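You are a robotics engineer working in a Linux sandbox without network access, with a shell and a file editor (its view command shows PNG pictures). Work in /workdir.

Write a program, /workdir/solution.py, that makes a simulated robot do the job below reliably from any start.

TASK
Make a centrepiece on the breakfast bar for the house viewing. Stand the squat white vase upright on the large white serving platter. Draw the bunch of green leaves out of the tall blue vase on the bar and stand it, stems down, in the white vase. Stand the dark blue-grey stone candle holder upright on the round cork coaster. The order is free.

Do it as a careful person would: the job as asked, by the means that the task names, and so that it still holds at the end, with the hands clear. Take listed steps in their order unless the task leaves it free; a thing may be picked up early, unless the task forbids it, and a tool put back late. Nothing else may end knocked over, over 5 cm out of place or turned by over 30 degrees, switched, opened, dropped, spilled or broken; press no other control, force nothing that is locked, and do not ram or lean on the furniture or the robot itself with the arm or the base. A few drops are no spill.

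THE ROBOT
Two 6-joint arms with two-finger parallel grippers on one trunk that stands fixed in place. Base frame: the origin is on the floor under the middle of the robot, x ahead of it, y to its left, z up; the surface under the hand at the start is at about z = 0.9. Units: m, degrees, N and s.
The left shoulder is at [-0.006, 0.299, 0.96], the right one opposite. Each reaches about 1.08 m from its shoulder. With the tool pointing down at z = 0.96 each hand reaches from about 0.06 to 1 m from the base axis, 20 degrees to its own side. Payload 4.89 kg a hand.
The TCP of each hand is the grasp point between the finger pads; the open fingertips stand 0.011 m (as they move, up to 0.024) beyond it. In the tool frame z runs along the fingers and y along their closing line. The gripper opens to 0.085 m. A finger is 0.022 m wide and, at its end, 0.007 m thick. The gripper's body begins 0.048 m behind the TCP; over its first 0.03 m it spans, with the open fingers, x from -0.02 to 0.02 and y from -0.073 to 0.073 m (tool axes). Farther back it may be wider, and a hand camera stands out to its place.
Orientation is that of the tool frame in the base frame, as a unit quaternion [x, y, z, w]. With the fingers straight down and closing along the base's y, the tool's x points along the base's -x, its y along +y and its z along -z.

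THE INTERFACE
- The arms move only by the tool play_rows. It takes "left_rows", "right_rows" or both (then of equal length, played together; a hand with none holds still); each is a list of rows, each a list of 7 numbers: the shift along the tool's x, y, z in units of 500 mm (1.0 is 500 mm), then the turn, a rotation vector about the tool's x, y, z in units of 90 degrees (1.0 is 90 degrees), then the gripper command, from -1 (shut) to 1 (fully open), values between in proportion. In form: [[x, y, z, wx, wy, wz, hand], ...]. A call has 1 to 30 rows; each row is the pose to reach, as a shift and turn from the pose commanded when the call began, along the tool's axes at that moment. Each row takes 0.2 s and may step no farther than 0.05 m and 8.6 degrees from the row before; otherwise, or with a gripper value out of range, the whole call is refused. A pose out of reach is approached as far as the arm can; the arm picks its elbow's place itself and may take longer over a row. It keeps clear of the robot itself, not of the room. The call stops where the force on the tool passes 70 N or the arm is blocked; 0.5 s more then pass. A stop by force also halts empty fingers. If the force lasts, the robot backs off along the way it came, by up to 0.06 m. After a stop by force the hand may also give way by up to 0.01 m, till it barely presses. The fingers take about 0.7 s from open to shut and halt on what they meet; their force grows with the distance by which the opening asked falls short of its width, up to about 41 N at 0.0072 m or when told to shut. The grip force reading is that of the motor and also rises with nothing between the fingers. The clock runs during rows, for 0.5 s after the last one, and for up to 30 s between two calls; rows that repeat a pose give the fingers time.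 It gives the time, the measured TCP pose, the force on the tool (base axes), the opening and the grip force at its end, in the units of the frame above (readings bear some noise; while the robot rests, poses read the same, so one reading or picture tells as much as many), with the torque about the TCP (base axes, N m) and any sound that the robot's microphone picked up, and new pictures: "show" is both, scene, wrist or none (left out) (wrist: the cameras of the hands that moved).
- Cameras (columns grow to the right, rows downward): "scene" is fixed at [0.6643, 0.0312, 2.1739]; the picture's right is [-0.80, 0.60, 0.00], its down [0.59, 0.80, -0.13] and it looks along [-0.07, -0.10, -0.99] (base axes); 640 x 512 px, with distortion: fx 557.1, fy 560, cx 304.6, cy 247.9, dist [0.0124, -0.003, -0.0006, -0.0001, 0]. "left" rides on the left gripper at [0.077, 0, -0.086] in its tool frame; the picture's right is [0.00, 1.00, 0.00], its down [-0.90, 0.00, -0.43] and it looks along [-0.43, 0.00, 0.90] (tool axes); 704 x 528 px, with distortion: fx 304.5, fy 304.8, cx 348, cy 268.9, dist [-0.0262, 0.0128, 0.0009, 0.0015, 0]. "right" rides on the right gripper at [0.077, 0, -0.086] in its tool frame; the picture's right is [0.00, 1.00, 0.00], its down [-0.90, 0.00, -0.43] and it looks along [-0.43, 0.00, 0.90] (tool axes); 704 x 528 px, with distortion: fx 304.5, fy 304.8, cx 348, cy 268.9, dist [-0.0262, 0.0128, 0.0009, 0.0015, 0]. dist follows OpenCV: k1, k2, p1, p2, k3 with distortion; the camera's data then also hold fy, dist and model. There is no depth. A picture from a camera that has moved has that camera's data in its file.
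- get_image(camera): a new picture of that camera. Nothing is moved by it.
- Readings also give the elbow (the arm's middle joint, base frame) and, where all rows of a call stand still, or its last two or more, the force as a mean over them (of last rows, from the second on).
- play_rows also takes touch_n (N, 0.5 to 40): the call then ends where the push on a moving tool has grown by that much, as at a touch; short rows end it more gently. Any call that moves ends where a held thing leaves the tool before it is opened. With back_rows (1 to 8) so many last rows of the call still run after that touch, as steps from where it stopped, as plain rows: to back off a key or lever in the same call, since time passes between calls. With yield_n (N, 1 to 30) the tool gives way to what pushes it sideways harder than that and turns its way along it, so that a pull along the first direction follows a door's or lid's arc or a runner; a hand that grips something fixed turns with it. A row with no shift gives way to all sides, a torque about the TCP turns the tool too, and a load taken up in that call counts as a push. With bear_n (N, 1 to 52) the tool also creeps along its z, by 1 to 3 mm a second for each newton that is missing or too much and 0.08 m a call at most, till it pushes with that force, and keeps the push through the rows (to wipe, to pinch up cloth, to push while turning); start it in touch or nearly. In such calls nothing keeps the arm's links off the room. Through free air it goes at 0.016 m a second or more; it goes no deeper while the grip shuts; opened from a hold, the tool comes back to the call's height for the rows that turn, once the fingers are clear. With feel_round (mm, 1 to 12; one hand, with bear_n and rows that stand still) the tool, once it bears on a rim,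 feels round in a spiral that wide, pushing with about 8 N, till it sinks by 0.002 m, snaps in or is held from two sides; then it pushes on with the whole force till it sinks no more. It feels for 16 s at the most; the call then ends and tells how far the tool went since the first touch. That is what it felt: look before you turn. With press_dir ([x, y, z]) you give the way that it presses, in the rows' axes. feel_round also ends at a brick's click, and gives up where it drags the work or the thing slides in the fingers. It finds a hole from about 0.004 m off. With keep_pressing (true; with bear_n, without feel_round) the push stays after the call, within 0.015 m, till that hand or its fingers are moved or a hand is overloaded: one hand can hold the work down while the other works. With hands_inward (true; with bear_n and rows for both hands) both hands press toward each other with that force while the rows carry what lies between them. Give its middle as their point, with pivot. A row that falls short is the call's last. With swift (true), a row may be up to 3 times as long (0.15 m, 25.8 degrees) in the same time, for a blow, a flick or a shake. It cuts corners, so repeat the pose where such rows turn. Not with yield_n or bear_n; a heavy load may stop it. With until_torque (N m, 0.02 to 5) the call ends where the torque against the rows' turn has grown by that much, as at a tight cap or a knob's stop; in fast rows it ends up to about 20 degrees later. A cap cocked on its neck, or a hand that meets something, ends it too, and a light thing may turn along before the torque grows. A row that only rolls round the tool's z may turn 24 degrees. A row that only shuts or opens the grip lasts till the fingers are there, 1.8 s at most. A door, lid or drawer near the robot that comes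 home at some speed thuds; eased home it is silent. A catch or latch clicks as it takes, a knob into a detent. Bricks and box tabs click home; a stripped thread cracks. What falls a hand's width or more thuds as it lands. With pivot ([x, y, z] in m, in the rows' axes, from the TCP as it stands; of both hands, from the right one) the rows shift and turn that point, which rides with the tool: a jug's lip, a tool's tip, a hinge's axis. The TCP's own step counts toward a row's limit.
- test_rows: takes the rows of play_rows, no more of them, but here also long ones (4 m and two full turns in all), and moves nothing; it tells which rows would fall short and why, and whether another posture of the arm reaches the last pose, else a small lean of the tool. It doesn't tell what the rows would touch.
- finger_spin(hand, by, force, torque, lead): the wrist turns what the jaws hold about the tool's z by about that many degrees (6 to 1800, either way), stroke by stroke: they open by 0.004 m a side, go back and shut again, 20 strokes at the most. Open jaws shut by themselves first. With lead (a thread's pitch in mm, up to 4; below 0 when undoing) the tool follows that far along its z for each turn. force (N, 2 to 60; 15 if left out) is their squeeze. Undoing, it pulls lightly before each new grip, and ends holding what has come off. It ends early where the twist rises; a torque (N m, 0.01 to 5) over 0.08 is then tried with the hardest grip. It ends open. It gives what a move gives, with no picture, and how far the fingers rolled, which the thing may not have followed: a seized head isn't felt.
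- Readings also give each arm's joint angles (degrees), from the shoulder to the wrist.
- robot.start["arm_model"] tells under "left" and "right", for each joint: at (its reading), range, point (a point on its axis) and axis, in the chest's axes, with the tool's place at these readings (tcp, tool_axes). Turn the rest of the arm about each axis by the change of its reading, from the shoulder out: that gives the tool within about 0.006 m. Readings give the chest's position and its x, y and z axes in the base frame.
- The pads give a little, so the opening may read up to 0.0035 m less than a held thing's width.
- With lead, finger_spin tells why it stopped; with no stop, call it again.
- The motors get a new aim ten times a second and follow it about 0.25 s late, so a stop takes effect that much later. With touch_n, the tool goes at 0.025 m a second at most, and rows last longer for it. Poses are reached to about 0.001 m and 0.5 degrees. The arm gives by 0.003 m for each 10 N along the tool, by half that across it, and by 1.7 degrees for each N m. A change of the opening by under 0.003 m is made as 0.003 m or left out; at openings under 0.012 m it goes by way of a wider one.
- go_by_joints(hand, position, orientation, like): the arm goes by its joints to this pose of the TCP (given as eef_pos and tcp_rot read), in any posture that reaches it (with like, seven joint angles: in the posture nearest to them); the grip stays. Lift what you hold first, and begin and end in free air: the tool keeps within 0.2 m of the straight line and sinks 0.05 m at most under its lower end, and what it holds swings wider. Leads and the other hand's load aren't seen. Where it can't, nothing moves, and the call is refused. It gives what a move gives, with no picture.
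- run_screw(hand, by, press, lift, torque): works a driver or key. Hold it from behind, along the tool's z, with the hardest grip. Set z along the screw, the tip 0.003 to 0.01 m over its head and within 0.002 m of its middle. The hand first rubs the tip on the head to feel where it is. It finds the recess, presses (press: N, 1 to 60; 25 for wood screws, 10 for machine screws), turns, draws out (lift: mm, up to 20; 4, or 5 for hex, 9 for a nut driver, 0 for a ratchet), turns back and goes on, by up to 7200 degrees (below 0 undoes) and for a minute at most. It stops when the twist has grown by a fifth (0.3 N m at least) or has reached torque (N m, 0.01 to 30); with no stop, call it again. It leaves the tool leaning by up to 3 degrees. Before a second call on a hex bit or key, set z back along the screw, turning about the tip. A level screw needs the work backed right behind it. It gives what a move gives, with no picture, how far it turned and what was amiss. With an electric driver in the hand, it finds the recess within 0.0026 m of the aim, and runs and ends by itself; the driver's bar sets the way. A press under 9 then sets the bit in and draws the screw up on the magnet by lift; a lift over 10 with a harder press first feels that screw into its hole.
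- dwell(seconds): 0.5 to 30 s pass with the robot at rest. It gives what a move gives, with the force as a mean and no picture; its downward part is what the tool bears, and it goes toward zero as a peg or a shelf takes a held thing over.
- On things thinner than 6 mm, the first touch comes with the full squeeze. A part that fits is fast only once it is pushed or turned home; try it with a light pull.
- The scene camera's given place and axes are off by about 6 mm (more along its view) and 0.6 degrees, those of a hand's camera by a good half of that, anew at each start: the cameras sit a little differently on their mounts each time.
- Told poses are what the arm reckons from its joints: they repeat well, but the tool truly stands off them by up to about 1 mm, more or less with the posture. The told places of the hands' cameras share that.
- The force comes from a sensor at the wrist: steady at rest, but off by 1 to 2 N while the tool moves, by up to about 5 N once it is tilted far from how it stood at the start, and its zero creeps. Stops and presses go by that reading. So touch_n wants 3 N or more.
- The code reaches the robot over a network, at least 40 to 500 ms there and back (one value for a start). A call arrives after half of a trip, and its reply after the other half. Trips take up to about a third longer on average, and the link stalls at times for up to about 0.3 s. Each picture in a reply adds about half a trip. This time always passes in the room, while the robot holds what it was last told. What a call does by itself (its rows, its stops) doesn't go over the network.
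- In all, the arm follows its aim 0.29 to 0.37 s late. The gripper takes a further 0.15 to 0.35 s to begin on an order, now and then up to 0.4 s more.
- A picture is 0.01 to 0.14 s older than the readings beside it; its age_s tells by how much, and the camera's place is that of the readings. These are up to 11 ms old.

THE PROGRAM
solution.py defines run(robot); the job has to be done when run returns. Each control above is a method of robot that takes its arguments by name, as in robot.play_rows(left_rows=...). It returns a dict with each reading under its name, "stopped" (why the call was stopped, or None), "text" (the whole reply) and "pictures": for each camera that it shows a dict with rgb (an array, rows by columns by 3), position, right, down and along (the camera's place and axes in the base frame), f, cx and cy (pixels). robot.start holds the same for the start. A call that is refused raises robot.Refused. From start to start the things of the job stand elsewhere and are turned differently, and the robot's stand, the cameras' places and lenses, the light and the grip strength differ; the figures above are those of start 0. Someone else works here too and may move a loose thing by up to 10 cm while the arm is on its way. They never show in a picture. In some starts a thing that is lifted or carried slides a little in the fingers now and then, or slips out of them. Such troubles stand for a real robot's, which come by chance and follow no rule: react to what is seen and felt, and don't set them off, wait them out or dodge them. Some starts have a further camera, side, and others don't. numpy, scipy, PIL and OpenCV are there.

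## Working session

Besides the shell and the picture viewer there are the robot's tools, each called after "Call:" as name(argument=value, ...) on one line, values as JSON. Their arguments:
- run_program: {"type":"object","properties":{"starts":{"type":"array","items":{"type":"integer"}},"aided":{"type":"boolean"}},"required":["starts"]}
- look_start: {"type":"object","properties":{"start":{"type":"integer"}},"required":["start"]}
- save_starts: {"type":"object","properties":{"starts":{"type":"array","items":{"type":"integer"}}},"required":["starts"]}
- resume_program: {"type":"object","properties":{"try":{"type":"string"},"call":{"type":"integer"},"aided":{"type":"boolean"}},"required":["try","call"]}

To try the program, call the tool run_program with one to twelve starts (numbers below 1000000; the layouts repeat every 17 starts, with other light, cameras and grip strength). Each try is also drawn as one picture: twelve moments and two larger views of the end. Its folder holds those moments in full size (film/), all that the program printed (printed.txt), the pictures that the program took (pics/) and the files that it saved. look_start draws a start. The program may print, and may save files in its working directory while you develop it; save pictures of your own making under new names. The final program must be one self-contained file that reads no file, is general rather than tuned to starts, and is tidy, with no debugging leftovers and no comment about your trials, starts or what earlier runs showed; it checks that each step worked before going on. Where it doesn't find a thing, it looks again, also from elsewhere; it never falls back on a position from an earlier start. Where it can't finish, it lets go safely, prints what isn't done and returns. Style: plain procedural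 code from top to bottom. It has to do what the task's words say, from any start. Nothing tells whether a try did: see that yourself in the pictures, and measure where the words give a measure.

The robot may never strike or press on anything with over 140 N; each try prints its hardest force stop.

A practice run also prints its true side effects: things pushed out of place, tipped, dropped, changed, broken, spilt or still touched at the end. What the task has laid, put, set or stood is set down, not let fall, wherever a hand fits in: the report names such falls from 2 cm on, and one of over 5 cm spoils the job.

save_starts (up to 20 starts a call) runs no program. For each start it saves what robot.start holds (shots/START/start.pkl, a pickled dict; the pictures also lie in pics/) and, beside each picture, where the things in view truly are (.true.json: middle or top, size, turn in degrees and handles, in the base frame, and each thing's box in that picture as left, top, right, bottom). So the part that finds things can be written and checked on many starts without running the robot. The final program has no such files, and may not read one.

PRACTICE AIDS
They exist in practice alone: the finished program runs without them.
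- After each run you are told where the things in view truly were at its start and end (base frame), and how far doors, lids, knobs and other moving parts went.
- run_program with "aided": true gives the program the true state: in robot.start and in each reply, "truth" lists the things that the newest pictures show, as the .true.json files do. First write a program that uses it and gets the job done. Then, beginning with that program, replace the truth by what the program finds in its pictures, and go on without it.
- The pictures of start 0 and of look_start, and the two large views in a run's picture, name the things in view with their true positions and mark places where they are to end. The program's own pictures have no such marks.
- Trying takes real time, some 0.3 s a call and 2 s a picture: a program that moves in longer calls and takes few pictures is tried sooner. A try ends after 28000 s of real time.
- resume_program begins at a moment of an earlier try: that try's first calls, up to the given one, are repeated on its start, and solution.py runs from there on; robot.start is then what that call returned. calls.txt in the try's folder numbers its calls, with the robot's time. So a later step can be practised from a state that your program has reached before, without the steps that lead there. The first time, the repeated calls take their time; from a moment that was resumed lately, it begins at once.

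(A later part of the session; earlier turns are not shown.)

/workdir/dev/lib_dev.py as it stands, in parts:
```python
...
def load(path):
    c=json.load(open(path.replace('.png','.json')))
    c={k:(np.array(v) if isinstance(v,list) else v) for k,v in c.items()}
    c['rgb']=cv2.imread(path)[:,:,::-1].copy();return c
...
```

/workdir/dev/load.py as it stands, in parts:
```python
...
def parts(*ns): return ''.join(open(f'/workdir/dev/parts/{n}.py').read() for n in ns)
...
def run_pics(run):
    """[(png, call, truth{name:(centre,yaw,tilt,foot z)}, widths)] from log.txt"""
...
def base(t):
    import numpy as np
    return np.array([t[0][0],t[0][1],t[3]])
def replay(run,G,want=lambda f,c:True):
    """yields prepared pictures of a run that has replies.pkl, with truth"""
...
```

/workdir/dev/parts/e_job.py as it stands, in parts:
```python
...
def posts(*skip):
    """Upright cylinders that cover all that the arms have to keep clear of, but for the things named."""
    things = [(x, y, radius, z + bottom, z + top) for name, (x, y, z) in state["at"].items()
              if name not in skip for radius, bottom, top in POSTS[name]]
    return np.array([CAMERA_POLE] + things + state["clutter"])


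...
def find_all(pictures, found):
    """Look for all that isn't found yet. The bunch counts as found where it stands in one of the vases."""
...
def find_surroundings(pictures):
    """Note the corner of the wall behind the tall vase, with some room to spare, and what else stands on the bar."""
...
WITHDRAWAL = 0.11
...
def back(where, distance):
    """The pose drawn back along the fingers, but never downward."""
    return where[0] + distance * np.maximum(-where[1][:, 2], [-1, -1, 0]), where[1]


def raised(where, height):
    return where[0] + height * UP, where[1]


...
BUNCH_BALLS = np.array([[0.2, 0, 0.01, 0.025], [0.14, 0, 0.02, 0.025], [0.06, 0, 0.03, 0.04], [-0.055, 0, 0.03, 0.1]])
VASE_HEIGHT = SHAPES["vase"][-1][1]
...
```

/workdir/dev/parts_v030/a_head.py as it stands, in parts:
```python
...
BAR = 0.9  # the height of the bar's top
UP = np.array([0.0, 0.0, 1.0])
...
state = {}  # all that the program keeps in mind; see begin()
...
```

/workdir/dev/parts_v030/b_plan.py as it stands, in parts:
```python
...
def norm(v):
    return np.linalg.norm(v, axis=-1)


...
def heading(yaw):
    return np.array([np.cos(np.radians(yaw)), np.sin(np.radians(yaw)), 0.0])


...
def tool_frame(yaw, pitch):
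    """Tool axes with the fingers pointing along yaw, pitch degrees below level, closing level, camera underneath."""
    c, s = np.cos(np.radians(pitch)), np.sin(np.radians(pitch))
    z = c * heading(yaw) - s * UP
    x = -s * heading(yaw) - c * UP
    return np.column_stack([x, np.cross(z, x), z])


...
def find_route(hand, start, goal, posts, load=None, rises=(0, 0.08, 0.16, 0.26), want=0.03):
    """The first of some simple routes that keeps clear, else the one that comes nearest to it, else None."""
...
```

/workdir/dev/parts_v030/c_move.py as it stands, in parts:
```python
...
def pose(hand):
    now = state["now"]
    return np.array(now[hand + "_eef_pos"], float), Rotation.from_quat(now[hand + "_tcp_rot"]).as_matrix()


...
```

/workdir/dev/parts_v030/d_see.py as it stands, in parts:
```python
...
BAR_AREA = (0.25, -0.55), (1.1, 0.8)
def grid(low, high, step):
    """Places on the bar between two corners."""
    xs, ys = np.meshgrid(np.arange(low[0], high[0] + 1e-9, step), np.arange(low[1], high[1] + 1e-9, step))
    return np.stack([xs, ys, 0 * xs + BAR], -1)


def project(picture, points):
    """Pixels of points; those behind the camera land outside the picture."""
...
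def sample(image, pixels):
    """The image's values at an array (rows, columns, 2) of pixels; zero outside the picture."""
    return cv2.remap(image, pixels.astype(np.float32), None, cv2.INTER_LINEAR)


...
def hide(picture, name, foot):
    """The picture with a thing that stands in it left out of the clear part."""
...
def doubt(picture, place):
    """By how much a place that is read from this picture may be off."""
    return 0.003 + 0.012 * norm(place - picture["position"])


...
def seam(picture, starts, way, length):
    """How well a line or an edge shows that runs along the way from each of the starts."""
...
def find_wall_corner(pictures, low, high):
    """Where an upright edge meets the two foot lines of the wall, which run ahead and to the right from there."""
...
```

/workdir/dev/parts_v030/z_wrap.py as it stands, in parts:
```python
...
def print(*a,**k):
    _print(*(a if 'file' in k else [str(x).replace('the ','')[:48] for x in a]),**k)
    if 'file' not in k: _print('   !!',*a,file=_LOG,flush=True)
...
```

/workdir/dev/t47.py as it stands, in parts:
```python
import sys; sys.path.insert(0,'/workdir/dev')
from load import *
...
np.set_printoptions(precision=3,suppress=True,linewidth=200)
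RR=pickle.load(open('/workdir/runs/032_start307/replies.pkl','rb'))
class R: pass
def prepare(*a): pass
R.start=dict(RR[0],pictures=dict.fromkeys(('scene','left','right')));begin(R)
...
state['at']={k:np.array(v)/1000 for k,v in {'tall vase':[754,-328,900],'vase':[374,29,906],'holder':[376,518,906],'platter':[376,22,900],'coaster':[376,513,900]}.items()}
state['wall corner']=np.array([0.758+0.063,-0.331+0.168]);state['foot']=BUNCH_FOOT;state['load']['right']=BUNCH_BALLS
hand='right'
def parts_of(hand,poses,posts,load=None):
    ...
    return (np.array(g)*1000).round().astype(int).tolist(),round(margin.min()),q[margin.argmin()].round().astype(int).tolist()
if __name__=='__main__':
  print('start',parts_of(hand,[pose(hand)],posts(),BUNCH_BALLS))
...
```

```bash
cd /workdir/dev; grep -h "find_surr" ../runs/032_*/log.txt | tr '\n' ' '; echo; ls ../runs/032_start307/pics/*.png | head -9; cat > t48.py <<'E'
import sys; sys.path.insert(0,'/workdir/dev')
exec(open('/workdir/dev/t47.py').read().split("if __name__")[0].replace("def prepare(*a): pass","_prep=prepare\ndef prepare(*a): pass"))
prepare=_prep;run='032_start307'
keep=dict(state)
P=[p for p,c,T,W in replay(run,globals(),lambda f,c:3<=c<=5)]
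state['at']={};state['wall corner']=None;state['lying']={};found=set();find_all(P,found);find_surroundings(P)
print(state['wall corner'],{k:v.round(3).tolist() for k,v in state['at'].items()})
C=np.array(state['clutter']);print(len(C),(C[:,:2]*100).round().astype(int).tolist())
ims=[]
for p in P:
    im=p['rgb'][:,:,::-1].copy()
    for c in C: cv2.circle(im,project(p,np.array([c[0],c[1],0.94])).astype(int).tolist(),4,(0,0,255),-1)
    w=np.append(state['wall corner'],BAR);cv2.line(im,*[project(p,w+h*UP).astype(int).tolist() for h in (0,0.3)],(0,255,0),2)
    ims.append(cv2.resize(im,(560,420)))
cv2.imwrite('m.png',np.hstack(ims))
for k in ('now','at','foot'): state[k]=keep[k]
state['load']['right']=BUNCH_BALLS
print('start',parts_of(hand,[pose(hand)],posts(),BUNCH_BALLS))
for yaw in range(20,70,10):
    frame=tool_frame(yaw,0);hover=state["at"]["vase"] + (VASE_HEIGHT + 0.05) * UP - frame @ state["foot"], frame
    d=(hover[0] - (VASE_HEIGHT + 0.05) * UP, frame)
    print(yaw,parts_of(hand,[hover,d,back(d,WITHDRAWAL)],posts('vase')),bool(find_route(hand, pose(hand), raised(hover, 0.03), posts(), BUNCH_BALLS)))
E
python3 t48.py | cut -c1-900
```

```text
   # find_surroundings err [0, 4]    # find_surroundings err [-7, -4]    # find_surroundings err [-7, 8]    # find_surroundings err [-4, 5]    # find_surroundings err [5, 2]    # find_surroundings err [4, 2]    # find_surroundings err [161, 61]    # find_surroundings err [0, -3]    # find_surroundings err [10, -7]    # find_surroundings err [-2, -10]    # find_surroundings err [-2, -1] 
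../runs/032_start307/pics/000_left.png
../runs/032_start307/pics/000_right.png
../runs/032_start307/pics/000_scene.png
../runs/032_start307/pics/000_side.png
../runs/032_start307/pics/004_scene.png
../runs/032_start307/pics/005_left.png
../runs/032_start307/pics/006_right.png
../runs/032_start307/pics/009_right.png
../runs/032_start307/pics/011_right.png
[ 0.828 -0.179] {'bunch': [0.762, -0.331, 0.906], 'tall vase': [0.762, -0.331, 0.9], 'vase': [0.649, -0.012, 0.9], 'holder': [0.684, -0.27, 0.9], 'platter': [0.376, 0.022, 0.9], 'coaster': [0.386, 0.509, 0.9]}
68 [[90, 67], [86, 68], [82, 68], [79, 70], [77, 74], [79, 78], [81, 80], [85, 80], [89, 80], [93, 80], [95, 78], [94, 74], [91, 71], [91, 67], [65, 61], [63, 65], [64, 69], [68, 71], [72, 71], [74, 67], [71, 64], [67, 62], [89, 43], [87, 47], [87, 51], [89, 55], [93, 57], [97, 61], [99, 65], [98, 69], [101, 72], [105, 74], [109, 76], [110, 74], [106, 73], [102, 71], [102, 67], [103, 63], [105, 59], [106, 55], [105, 51], [104, 51], [100, 51], [97, 48], [94, 46], [90, 43], [70, 33], [68, 36], [69, 40], [68, 44], [66, 48], [68, 52], [69, 56], [73, 58], [76, 58], [77, 54], [78, 50], [77, 46], [75, 42], [73, 38], [74, 34], [71, 36], [31, -22], [30, -18], [28, -14], [30, -14], [33, -18], [32, -22]]
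start ([41, 348, 359, 260, 128], 37, [-11, -7, 106, 189, 75, 0])
20 ([-61, 62, 176, 125, 9], 22, [70, 14, 136, 240, 140, 0]) True
30 ([-53, 62, 207, 86, 51], 13, [59, 7, 145, 242, 119, 0]) True
40 ([-55, 62, 228, 47, 101], 5, [43, 1, 153, 244, 93, 0]) True
50 ([-43, 62, 236, 28, 132], 0, [21, -5, 158, 243, 61, 0]) True
60 ([-30, 62, 244, 34, 153], 0, [2, -5, 158, 243, 32, 0]) True
```

View /workdir/dev/m.png

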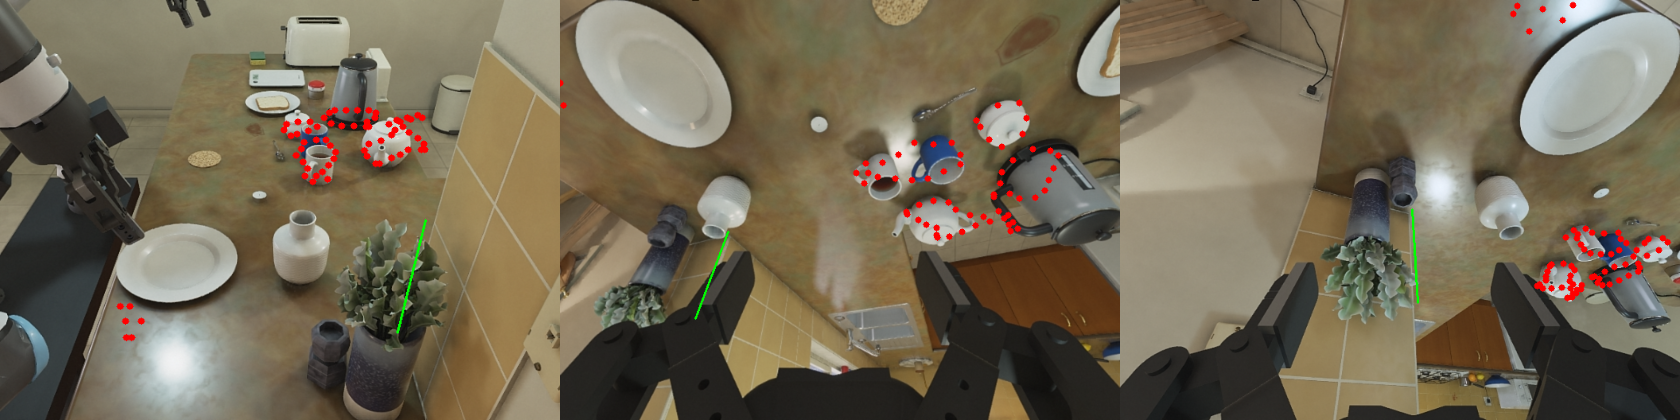

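```bash
cd /workdir/dev; cat t39.py; echo ------; cat t41.py; ls -la /tmp/first.pkl /tmp/clut.pkl; grep "find_surr" ../runs/*/log.txt | awk -F'err' '{gsub(/[\[\],]/,"",$2); split($2,a," "); if (a[1]*a[1]+a[2]*a[2]>250) print $0}' | cut -c1-120; ls -d ../runs/*/ | wc -l; free -g | head -2
```

```text
"""collect first-survey pictures -> /tmp/first.pkl"""
import sys,re; sys.path.insert(0,'/workdir/dev')
from load import *
exec(parts('a_head','b_plan','c_move','d_see','e_job'))
out=[]
for d in sorted(glob.glob('/workdir/runs/02[0234]_*')+glob.glob('/workdir/runs/019_*')):
    run=d.split('/')[-1]
    try: R=list(replay(run,globals(),lambda f,c:3<=c<=5))
    except Exception as e: print(run,repr(e)[:50]);continue
    if len(R)!=3: continue
    T=[t for t in run_pics(run) if t[1]==5][0][2];at={k:base(T[k]) for k in T if k!='tall'};at['tall vase']=at['bunch']+[0.008,-0.011,-0.006]
    P=[dict(r[0],tones=r[0]['tones'].astype(np.float16),clear=r[0]['clear'].astype(np.uint8)) for r in R]
    out.append((run,P,at))
pickle.dump(out,open('/tmp/first.pkl','wb'));print(len(out))
------
import sys,re; sys.path.insert(0,'/workdir/dev')
from load import *
exec(parts('a_head','b_plan','c_move','d_see','e_job'))
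D=pickle.load(open('/tmp/first.pkl','rb'));ims=[];st=[];C={}
for run,P,at in D:
    P=[dict(p,tones=p['tones'].astype(np.float32),clear=p['clear'].astype(np.float32)) for p in P]
    state['at']=at;find_surroundings(P);c=np.array(state['clutter'])[:,:2];t=at['tall vase'][:2];C[run]=c-t
    st.append([len(c)]+[norm(c-t-o).min()*1000 for o in ([-.07,.69],[-.085,.75],[-.04,.705],[-.085,.9])]+[norm(c-at[n][:2]).min()*1000 for n in ('holder','vase','platter','coaster')])
    st[-1]+=list((state['wall corner']-t-[0.077,0.156])*1000)
    odd=c[(c[:,1]-t[1]<0.62)|(c[:,0]-t[0]<-0.2)]
    if len(odd) and odd[:,1].min()<0.7: print(run,len(odd),odd.mean(0).round(2))
print(np.percentile(st,[0,10,50,90,100],axis=0).round());pickle.dump(C,open('/tmp/clut.pkl','wb'))
-rw-r--r-- 1 agent agent     50285 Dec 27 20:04 /tmp/clut.pkl
-rw-r--r-- 1 agent agent 599944706 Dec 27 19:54 /tmp/first.pkl
../runs/032_start318/log.txt:   # find_surroundings   161 61
208
               total        used        free      shared  buff/cache   available
Mem:               3           0           3           0           0           3
```

```bash
cd /workdir/dev; rm -f /tmp/first.pkl; cat > first.py <<'E'
import sys,re; sys.path.insert(0,'/workdir/dev')
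from load import *
exec(parts('a_head','b_plan','c_move','d_see','e_job'))
RUNS=[d.split('/')[-2] for d in sorted(glob.glob('/workdir/runs/0*/replies.pkl')) if int(d.split('/')[-2][:3])>=19]
def first(run):
    """start pictures, first survey pictures, true places"""
    R=[r for r in replay(run,globals(),lambda f,c:c<=5)]
    S=[r[0] for r in R if r[1]==0];P=[r[0] for r in R if r[1]>0]
    T=[t for t in run_pics(run) if t[1]==5][0][2];at={k:base(T[k]) for k in T if k!='tall'};at['tall vase']=at['bunch']+[0.008,-0.011,-0.006]
    return S,P,at
E
cat > t49.py <<'E'
exec(open('/workdir/dev/first.py').read())
print(len(RUNS),len({r.split('start')[1] for r in RUNS}))
S,P,at=first('032_start318');print(at)
H=P
for n in at: H=[hide(p,n,at[n]) for p in H]
near=at['tall vase'][:2];w=find_wall_corner(H,near,near+[0.3,0.35]);print(w,near+[0.077,0.156])
ims=[]
for p in H:
    im=(p['rgb'][:,:,::-1]*(0.5+0.5*p['clear'][...,None])).astype(np.uint8)
    for c,col in ((w,(0,0,255)),(near+[0.077,0.156],(0,255,0))):
        c=np.append(c,BAR)
        for d in (0.3*UP,0.2*heading(0),0.2*heading(-90)): cv2.line(im,*[project(p,c+h*d).astype(int).tolist() for h in (0,1)],col,1)
    ims.append(cv2.resize(im,(600,450)))
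cv2.imwrite('m.png',np.hstack(ims))
E
python3 t49.py | cut -c1-400; grep -m1 "locate tall" ../runs/032_start318/log.txt
```

```text
105 72
{'holder': array([ 0.684, -0.322,  0.9  ]), 'coaster': array([0.443, 0.483, 0.9  ]), 'vase': array([ 0.768, -0.24 ,  0.9  ]), 'platter': array([0.59 , 0.022, 0.9  ]), 'bunch': array([ 0.75 , -0.37 ,  0.906]), 'tall vase': array([ 0.758, -0.381,  0.9  ])}
[ 1.01  -0.177] [ 0.835 -0.225]
   # locate tall vase [766, -380, 900] err [8, 1] q 0.40 [-0.25, 0.12, 0.27]
```

View /workdir/dev/m.png

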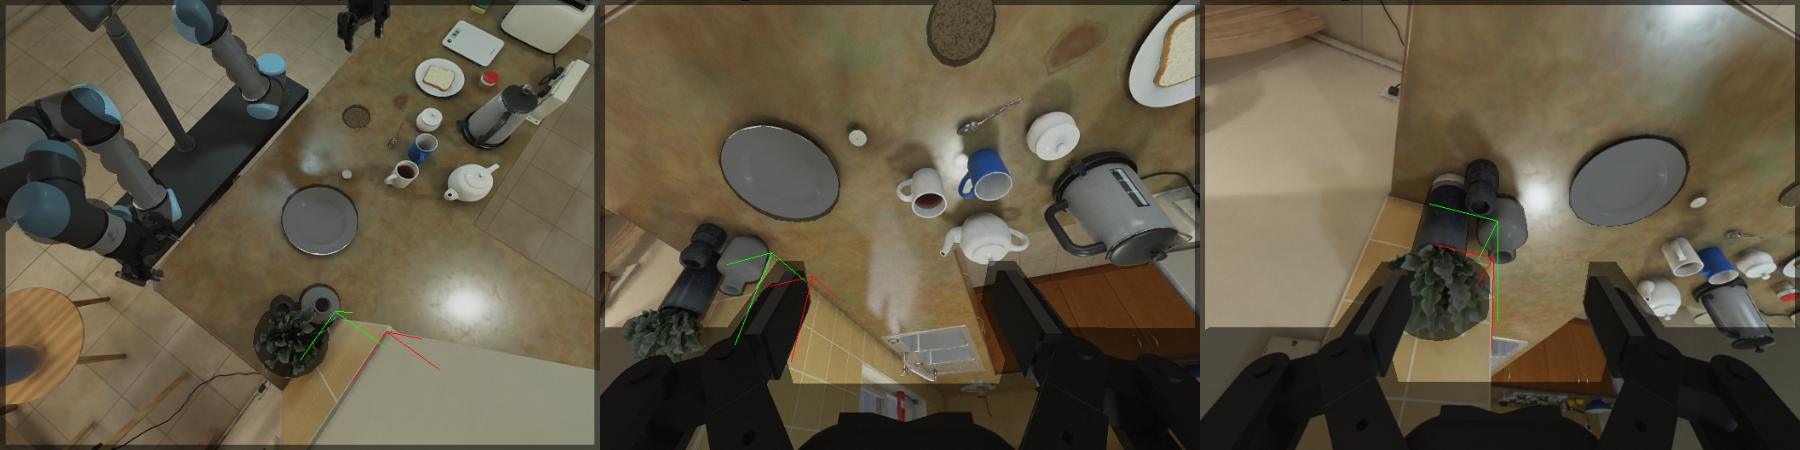

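```bash
cd /workdir/dev; cat > t50.py <<'E'
exec(open('/workdir/dev/first.py').read())
out={}
for run in RUNS[int(sys.argv[1])::2]:
    try: S,P,at=first(run)
    except Exception as e: print(run,repr(e)[:60]);continue
    if len(P)!=3 or len(S)!=3: print(run,len(S),len(P));continue
    A=S+P
    for n in at: A=[hide(p,n,at[n]) for p in A]
    near=at['tall vase'][:2];corners=grid(near,near+[0.3,0.35],0.004);W=[];C=[]
    places=grid(*BAR_AREA,0.01)+0.04*UP
    for p in A:
        W.append(([seam(p,corners,UP,0.3)]+[seam(p,corners,s*w,0.2 if s>0 else 0.14) for w in (heading(0),heading(-90)) for s in (1,-1)],doubt(p,corners.mean((0,1)))))
        px=project(p,places);t=p['tones']
        g=np.sqrt(sum(cv2.Sobel(t[...,k],-1,a,1-a,scale=1/8)**2 for k in range(3) for a in (0,1))).astype(np.float32)
        C.append((sample(t,px)[...,1],sample(p['clear'],px)==1,sample(cv2.dilate(g*p['clear'],np.ones((5,5),np.uint8)),px)))
    out[run]=at,W,C,[p['camera'] for p in A]
pickle.dump(out,open(f'/tmp/ev{sys.argv[1]}.pkl','wb'));print(len(out))
E
(timeout 550 python3 t50.py 0 > o.txt 2>&1 &); timeout 550 python3 t50.py 1 | tail -8; sleep 8; tail -8 o.txt; ls -la /tmp/ev*.pkl
```

```text
52
53
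-rw-r--r-- 1 agent agent 76138089 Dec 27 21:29 /tmp/ev0.pkl
-rw-r--r-- 1 agent agent 74701523 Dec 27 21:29 /tmp/ev1.pkl
```

```bash
cd /workdir/dev; cat > t51.py <<'E'
exec(open('/workdir/dev/first.py').read())
E={**pickle.load(open('/tmp/ev0.pkl','rb')),**pickle.load(open('/tmp/ev1.pkl','rb'))}
print(next(iter(E.values()))[3])
g=grid(np.zeros(2),[0.3,0.35],0.004)[...,:2]
def B(s,d): return cv2.GaussianBlur(s.astype(np.float32),(0,0),0.5*d/0.004)
def cur(W): return [B(m[0]+m[1]-m[2]+m[3]-m[4],d) for m,d in W]
V={'sum':lambda W:sum(cur(W[3:])),
 'sqrt':lambda W:sum(np.sqrt(np.maximum(s,0)) for s in cur(W[3:])),
 'sum-max/2':lambda W:sum(cur(W[3:]))-0.5*np.max(cur(W[3:]),0),
 'sum-max':lambda W:sum(cur(W[3:]))-np.max(cur(W[3:]),0),
 'sum5':lambda W:sum(cur(W[1:])),
 'sum5-max/2':lambda W:sum(cur(W[1:]))-0.5*np.max(cur(W[1:]),0),
 'sum5-max':lambda W:sum(cur(W[1:]))-np.max(cur(W[1:]),0),
}
for n,f in V.items():
  for prior in (0,1.0,2.0):
    R=[]
    for run,(at,W,C,_) in E.items():
        s=f(W);gg=g[:s.shape[0],:s.shape[1]];s=s*(1-prior*norm(gg));d=norm(gg-[0.077,0.156])
        R.append((d.ravel()[s.argmax()]*1000,s[d>0.035].max()/s[d<0.018].max(),run))
    A=np.array([r[:2] for r in R]);print(n,prior,'err',np.percentile(A[:,0],[50,90,100]).round(),'false/true',np.sort(A[:,1])[[52,-5,-3,-2,-1]].round(2),max(R,key=lambda r:r[1])[2])
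print('clutter blobs: area, per-picture edge')
places=grid(*BAR_AREA,0.01)
for name,use in (('3 views',slice(3,6)),('5 views',slice(1,6))):
  F=[];Tt=[];cov=[]
  for run,(at,W,C,_) in E.items():
    votes=sum(np.clip((-w-0.25)/0.1,-3,1)*c for w,c,e in C[use])
    taken=cv2.morphologyEx((votes>1.3).astype(np.uint8),cv2.MORPH_CLOSE,np.ones((3,3),np.uint8));pts=[]
    for b in cv2.findContours(taken,cv2.RETR_EXTERNAL,cv2.CHAIN_APPROX_NONE)[0]:
        if cv2.contourArea(b)<=20: continue
        m=cv2.drawContours(np.zeros_like(taken),[b],-1,1,-1)>0;c=places[m][:,:2].mean(0)-at['tall vase'][:2]
        edges=[np.percentile(e[m&cl],75) for w,cl,e in C[3:] if (m&cl).sum()>0.3*m.sum()]
        true=c[1]>0.62 and c[0]>-0.2 or c[1]>1.0
        (Tt if true else F).append((run,int(m.sum()),(c+at['tall vase'][:2]).round(2).tolist(),np.round(edges,3).tolist()))
        pts+=[places[r,k,:2]-at['tall vase'][:2] for k,r in b[::4,0]]
    cov.append([norm(np.array(pts)-o).min()*1000 for o in ([-.07,.69],[-.085,.75],[-.04,.705],[-.085,.9])])
  print(name,'false',len(F),'true',len(Tt),'cover',np.percentile(cov,[50,90,100],axis=0).round().tolist())
  for f in F[:14]: print('  ',*f[:3],[round(x,3) for x in f[3]])
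  print('   true min edge pct',np.percentile([min(t[3]) for t in Tt],[0,1,5,50]).round(3),[(t[0],t[1],t[2]) for t in sorted(Tt,key=lambda t:min(t[3]))[:3]])
E
python3 t51.py | cut -c1-230
```

```text
['left', 'right', 'scene', 'scene', 'left', 'right']
sum 0 err [ 19.  28. 181.] false/true [0.81 1.09 1.14 1.14 2.15] 032_start318
sum 1.0 err [ 19.  28. 181.] false/true [0.81 1.09 1.13 1.14 1.76] 032_start318
sum 2.0 err [ 19.  28. 177.] false/true [0.81 1.08 1.14 1.14 1.17] 032_start318
sqrt 0 err [ 17.  25. 181.] false/true [0.87 1.02 1.05 1.15 1.55] 032_start318
sqrt 1.0 err [ 19.  25. 181.] false/true [0.88 1.05 1.07 1.15 1.27] 032_start318
sqrt 2.0 err [ 19.  26. 156.] false/true [0.89 1.1  1.13 1.13 1.14] 023_start12
sum-max/2 0 err [ 19.  25. 180.] false/true [0.78 1.04 1.2  1.3  2.44] 032_start318
sum-max/2 1.0 err [ 19.  26. 180.] false/true [0.78 1.05 1.22 1.28 2.01] 032_start318
sum-max/2 2.0 err [ 19.  26. 180.] false/true [0.79 1.11 1.26 1.26 1.33] 032_start318
sum-max 0 err [ 19. 124. 272.] false/true [0.9  1.81 2.29 2.94 4.97] 022_start116
sum-max 1.0 err [ 19.  79. 223.] false/true [0.86 1.75 2.01 2.39 4.26] 022_start116
sum-max 2.0 err [ 19.  57. 184.] false/true [0.84 1.75 1.9  1.96 3.18] 022_start116
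sum5 0 err [ 17.  28. 192.] false/true [0.8  1.15 1.19 1.2  1.86] 032_start318
sum5 1.0 err [ 17.  28. 178.] false/true [0.8  1.15 1.18 1.22 1.52] 032_start318
sum5 2.0 err [17. 29. 39.] false/true [0.81 1.14 1.17 1.17 1.26] 022_start116
sum5-max/2 0 err [ 17.  28. 181.] false/true [0.8  1.13 1.17 1.29 1.9 ] 032_start318
sum5-max/2 1.0 err [ 17.  27. 178.] false/true [0.8  1.13 1.16 1.31 1.56] 032_start318
sum5-max/2 2.0 err [17. 27. 45.] false/true [0.82 1.11 1.13 1.15 1.35] 022_start116
sum5-max 0 err [ 17.  26. 181.] false/true [0.76 1.1  1.14 1.49 1.99] 032_start318
sum5-max 1.0 err [ 17.  27. 181.] false/true [0.76 1.1  1.14 1.52 1.63] 032_start318
sum5-max 2.0 err [ 17.  25. 177.] false/true [0.77 1.09 1.13 1.14 1.56] 022_start116
clutter blobs: area, per-picture edge
3 views false 3 true 432 cover [[15.0, 17.0, 16.0, 27.0], [22.0, 27.0, 26.0, 30.0], [81.0, 42.0, 70.0, 37.0]]
   022_start112 40 [1.05, 0.21] [0.029, 0.016]
   025_start129 41 [1.04, 0.22] [0.033, 0.015]
   032_start307 43 [0.3, -0.16] [0.058, 0.02]
   true min edge pct [0.045 0.049 0.063 0.173] [('022_start109', 209, [0.95, 0.56]), ('030_start39', 197, [0.94, 0.56]), ('032_start321', 242, [0.97, 0.53])]
5 views false 123 true 412 cover [[15.0, 19.0, 14.0, 25.0], [26.0, 29.0, 26.0, 30.0], [87.0, 41.0, 68.0, 39.0]]
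   019_start27 140 [0.39, 0.42] [0.022, 0.016]
   019_start27 90 [1.0, -0.27] [0.058]
   019_start30 100 [0.36, 0.43] [0.026]
   019_start34 92 [1.02, -0.36] [0.008]
   019_start36 86 [0.25, 0.28] [0.185]
   019_start38 333 [0.34, 0.46] [0.025]
   020_start27 141 [0.39, 0.42] [0.022, 0.016]
   020_start27 89 [1.0, -0.27] [0.058]
   020_start43 59 [0.29, 0.38] [0.09]
   020_start43 36 [0.27, 0.16] [0.221]
   020_start43 39 [0.27, -0.0] [0.159, 0.016, 0.021]
   020_start47 59 [0.34, 0.36] [0.038]
   020_start49 99 [0.37, 0.44] [0.026]
   020_start7 438 [0.35, 0.46] [0.031]
   true min edge pct [0.049 0.053 0.069 0.178] [('025_start119', 237, [0.95, 0.47]), ('022_start109', 217, [0.95, 0.56]), ('032_start321', 258, [0.97, 0.53])]
```

```bash
cd /workdir/dev; rm /tmp/ev?.pkl; cat > t52.py <<'E'
exec(open('/workdir/dev/first.py').read())
def seen(p,starts,way,length):
    points = starts.reshape(-1, 1, 3) + np.arange(0.015, length, 0.01)[:, None] * way
    return sample(p['clear'],project(p,points)).mean(1).reshape(starts.shape[:2])
out={}
for run in RUNS[int(sys.argv[1])::2]:
    S,P,at=first(run);A=P
    for n in at: A=[hide(p,n,at[n]) for p in A]
    near=at['tall vase'][:2];corners=grid(near,near+[0.3,0.35],0.004);W=[]
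    L=[(UP,0.3)]+[(s*w,0.2 if s>0 else 0.14) for w in (heading(0),heading(-90)) for s in (1,-1)]
    for p in A: W.append((np.float32([seam(p,corners,*l) for l in L]),np.float32([seen(p,corners,*l) for l in L]),doubt(p,corners.mean((0,1)))))
    out[run]=W
pickle.dump(out,open(f'/tmp/ev{sys.argv[1]}.pkl','wb'))
E
(timeout 550 python3 t52.py 0 > o.txt 2>&1 &); timeout 550 python3 t52.py 1 | tail -8; sleep 8; cat > t53.py <<'E'
exec(open('/workdir/dev/first.py').read())
E={**pickle.load(open('/tmp/ev0.pkl','rb')),**pickle.load(open('/tmp/ev1.pkl','rb'))};print(len(E))
g=grid(np.zeros(2),[0.3,0.35],0.004)[...,:2]
def B(s,d): return cv2.GaussianBlur(s.astype(np.float32),(0,0),0.5*d/0.004)
def sc(W,mode,k):
    t=0
    for m,c,d in W:
        if mode=='fill': x=m+k*(1-c)
        if mode=='fill+': x=m+k*(1-c)*np.array([1,1,0,1,0])[:,None,None]
        if mode=='norm': x=(m+0.15*k)/(c+k)
        t=t+B(x[0]+x[1]-x[2]+x[3]-x[4],d)
    return t
for mode,ks in (('fill',(0,0.1,0.2,0.3)),('fill+',(0.1,0.15,0.2,0.25,0.3)),('norm',(0.1,0.3))):
  for k in ks:
   for prior in (0,1.5):
    R=[]
    for run,W in E.items():
        s=sc(W,mode,k);gg=g[:s.shape[0],:s.shape[1]];s=s-prior*norm(gg);d=norm(gg-[0.091,0.144])
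        R.append((d.ravel()[s.argmax()]*1000,s[d<0.02].max()-s[d>0.045].max(),run))
    A=np.array([r[:2] for r in R]);print(mode,k,prior,'err',np.percentile(A[:,0],[50,90,98,100]).round(),'lead',np.sort(A[:,1])[[0,1,2,5,52]].round(2),min(R,key=lambda r:r[1])[2])
E
python3 t53.py | cut -c1-200
```

```text
105
fill 0 0 err [  6.  13.  17. 172.] lead [-0.57  0.04  0.06  0.19  0.73] 032_start318
fill 0 1.5 err [  8.  12.  17. 172.] lead [-0.36  0.1   0.16  0.21  0.75] 032_start318
fill 0.1 0 err [  6.  12.  16. 172.] lead [-0.47  0.08  0.09  0.1   0.72] 032_start318
fill 0.1 1.5 err [  8.  12.  16. 172.] lead [-0.25  0.06  0.15  0.22  0.71] 032_start318
fill 0.2 0 err [  8.  12.  17. 172.] lead [-0.37 -0.01  0.    0.01  0.62] 032_start318
fill 0.2 1.5 err [  8.  12.  21. 167.] lead [-0.16 -0.03  0.15  0.17  0.65] 032_start318
fill 0.3 0 err [  8. 129. 206. 254.] lead [-0.36 -0.27 -0.22 -0.1   0.49] 025_start135
fill 0.3 1.5 err [  8.  13. 149. 251.] lead [-0.17 -0.09 -0.01  0.05  0.51] 032_start318
fill+ 0.1 0 err [  6.  12.  17. 172.] lead [-0.31  0.11  0.13  0.18  0.66] 032_start318
fill+ 0.1 1.5 err [  8.  12.  17. 167.] lead [-0.1   0.08  0.09  0.15  0.66] 032_start318
fill+ 0.15 0 err [  7.  12.  17. 167.] lead [-0.19  0.06  0.12  0.14  0.6 ] 032_start318
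fill+ 0.15 1.5 err [  7.  12.  21. 107.] lead [-0.    0.    0.    0.12  0.6 ] 032_start318
fill+ 0.2 0 err [  8.  13. 244. 254.] lead [-0.09 -0.07 -0.05  0.05  0.55] 025_start135
fill+ 0.2 1.5 err [  8.  14. 105. 146.] lead [-0.11 -0.09 -0.09  0.08  0.53] 032_start318
fill+ 0.25 0 err [  8.  15. 253. 254.] lead [-0.3  -0.24 -0.13 -0.05  0.5 ] 025_start135
fill+ 0.25 1.5 err [  8.  16. 159. 247.] lead [-0.22 -0.18 -0.18 -0.05  0.5 ] 032_start318
fill+ 0.3 0 err [  8.  74. 254. 254.] lead [-0.51 -0.43 -0.26 -0.16  0.43] 025_start135
fill+ 0.3 1.5 err [  8.  22. 250. 254.] lead [-0.34 -0.33 -0.28 -0.24  0.44] 032_start318
norm 0.1 0 err [  6.  12.  17. 167.] lead [-0.15  0.17  0.22  0.37  0.81] 032_start318
norm 0.1 1.5 err [ 6. 11. 15. 17.] lead [0.08 0.08 0.2  0.29 0.83] 032_start318
norm 0.3 0 err [  6.  12.  17. 167.] lead [-0.27  0.14  0.17  0.22  0.63] 032_start318
norm 0.3 1.5 err [  6.  12.  19. 167.] lead [-0.05  0.11  0.12  0.22  0.65] 032_start318
```

```bash
cd /workdir/dev; python3 - <<'E' | cut -c1-200
exec(open('t53.py').read().split("for mode,ks")[0])
for mode,ks in (('fill',(0,)),('norm',(0.05,0.1,0.2))):
  for k in ks:
   for prior in (0,1.5,2.5):
    for win in ((76,88),(51,76)):
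     R=[]
     for run,W in E.items():
        s=sc(W,mode,k)[:win[1],:win[0]];gg=g[:s.shape[0],:s.shape[1]];s=s-prior*norm(gg);d=norm(gg-[0.091,0.144])
        R.append((d.ravel()[s.argmax()]*1000,s[d<0.02].max()-s[d>0.045].max(),run,gg.reshape(-1,2)[np.where(d>0.045,s,-9).argmax()].round(2).tolist()))
     A=np.array([r[:2] for r in R]);print(mode,k,prior,win,'err',np.percentile(A[:,0],[50,90,100]).round(),'lead',np.sort(A[:,1])[[0,1,2,5,52]].round(2),*min(R,key=lambda r:r[1])[2:])
E
```

```text
105
fill 0 0 (76, 88) err [  6.  13. 172.] lead [-0.57  0.04  0.06  0.19  0.73] 032_start318 [0.25, 0.2]
fill 0 0 (51, 76) err [ 6. 13. 23.] lead [0.06 0.14 0.2  0.21 0.78] 025_start121 [0.13, 0.17]
fill 0 1.5 (76, 88) err [  8.  12. 172.] lead [-0.36  0.1   0.16  0.21  0.75] 032_start318 [0.25, 0.2]
fill 0 1.5 (51, 76) err [ 8. 12. 23.] lead [0.1  0.16 0.17 0.21 0.76] 025_start121 [0.13, 0.17]
fill 0 2.5 (76, 88) err [  8.  12. 172.] lead [-0.21  0.11  0.13  0.17  0.72] 032_start318 [0.25, 0.2]
fill 0 2.5 (51, 76) err [ 8. 12. 26.] lead [0.11 0.11 0.13 0.17 0.75] 032_start318 [0.08, 0.0]
norm 0.05 0 (76, 88) err [  6.  11. 167.] lead [-0.02  0.15  0.26  0.42  0.9 ] 032_start318 [0.25, 0.2]
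norm 0.05 0 (51, 76) err [ 6. 11. 17.] lead [0.15 0.26 0.29 0.42 0.93] 023_start12 [0.07, 0.08]
norm 0.05 1.5 (76, 88) err [ 6. 11. 17.] lead [0.06 0.2  0.22 0.3  0.89] 023_start12 [0.07, 0.08]
norm 0.05 1.5 (51, 76) err [ 6. 11. 17.] lead [0.06 0.22 0.23 0.37 0.9 ] 023_start12 [0.07, 0.08]
norm 0.05 2.5 (76, 88) err [ 7. 11. 76.] lead [-0.    0.17  0.18  0.33  0.88] 023_start12 [0.07, 0.07]
norm 0.05 2.5 (51, 76) err [ 7. 11. 76.] lead [-0.    0.17  0.18  0.33  0.88] 023_start12 [0.07, 0.07]
norm 0.1 0 (76, 88) err [  6.  12. 167.] lead [-0.15  0.17  0.22  0.37  0.81] 032_start318 [0.25, 0.2]
norm 0.1 0 (51, 76) err [ 6. 11. 17.] lead [0.17 0.22 0.28 0.41 0.86] 023_start12 [0.07, 0.08]
norm 0.1 1.5 (76, 88) err [ 6. 11. 17.] lead [0.08 0.08 0.2  0.29 0.83] 032_start318 [0.25, 0.2]
norm 0.1 1.5 (51, 76) err [ 6. 11. 17.] lead [0.08 0.2  0.22 0.34 0.83] 023_start12 [0.07, 0.08]
norm 0.1 2.5 (76, 88) err [ 7. 12. 19.] lead [0.02 0.17 0.17 0.23 0.8 ] 023_start12 [0.07, 0.08]
norm 0.1 2.5 (51, 76) err [ 7. 12. 19.] lead [0.02 0.17 0.17 0.26 0.8 ] 023_start12 [0.07, 0.08]
norm 0.2 0 (76, 88) err [  6.  12. 167.] lead [-0.24  0.17  0.19  0.27  0.69] 032_start318 [0.25, 0.2]
norm 0.2 0 (51, 76) err [ 5. 11. 17.] lead [0.17 0.19 0.27 0.36 0.75] 025_start135 [0.12, 0.09]
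norm 0.2 1.5 (76, 88) err [  6.  12. 167.] lead [-0.02  0.1   0.15  0.26  0.72] 032_start318 [0.25, 0.2]
norm 0.2 1.5 (51, 76) err [ 6. 12. 19.] lead [0.1  0.15 0.22 0.26 0.72] 023_start12 [0.07, 0.08]
norm 0.2 2.5 (76, 88) err [ 6. 12. 21.] lead [0.04 0.13 0.13 0.18 0.71] 023_start12 [0.07, 0.08]
norm 0.2 2.5 (51, 76) err [ 6. 12. 21.] lead [0.04 0.13 0.14 0.18 0.71] 023_start12 [0.07, 0.08]
```

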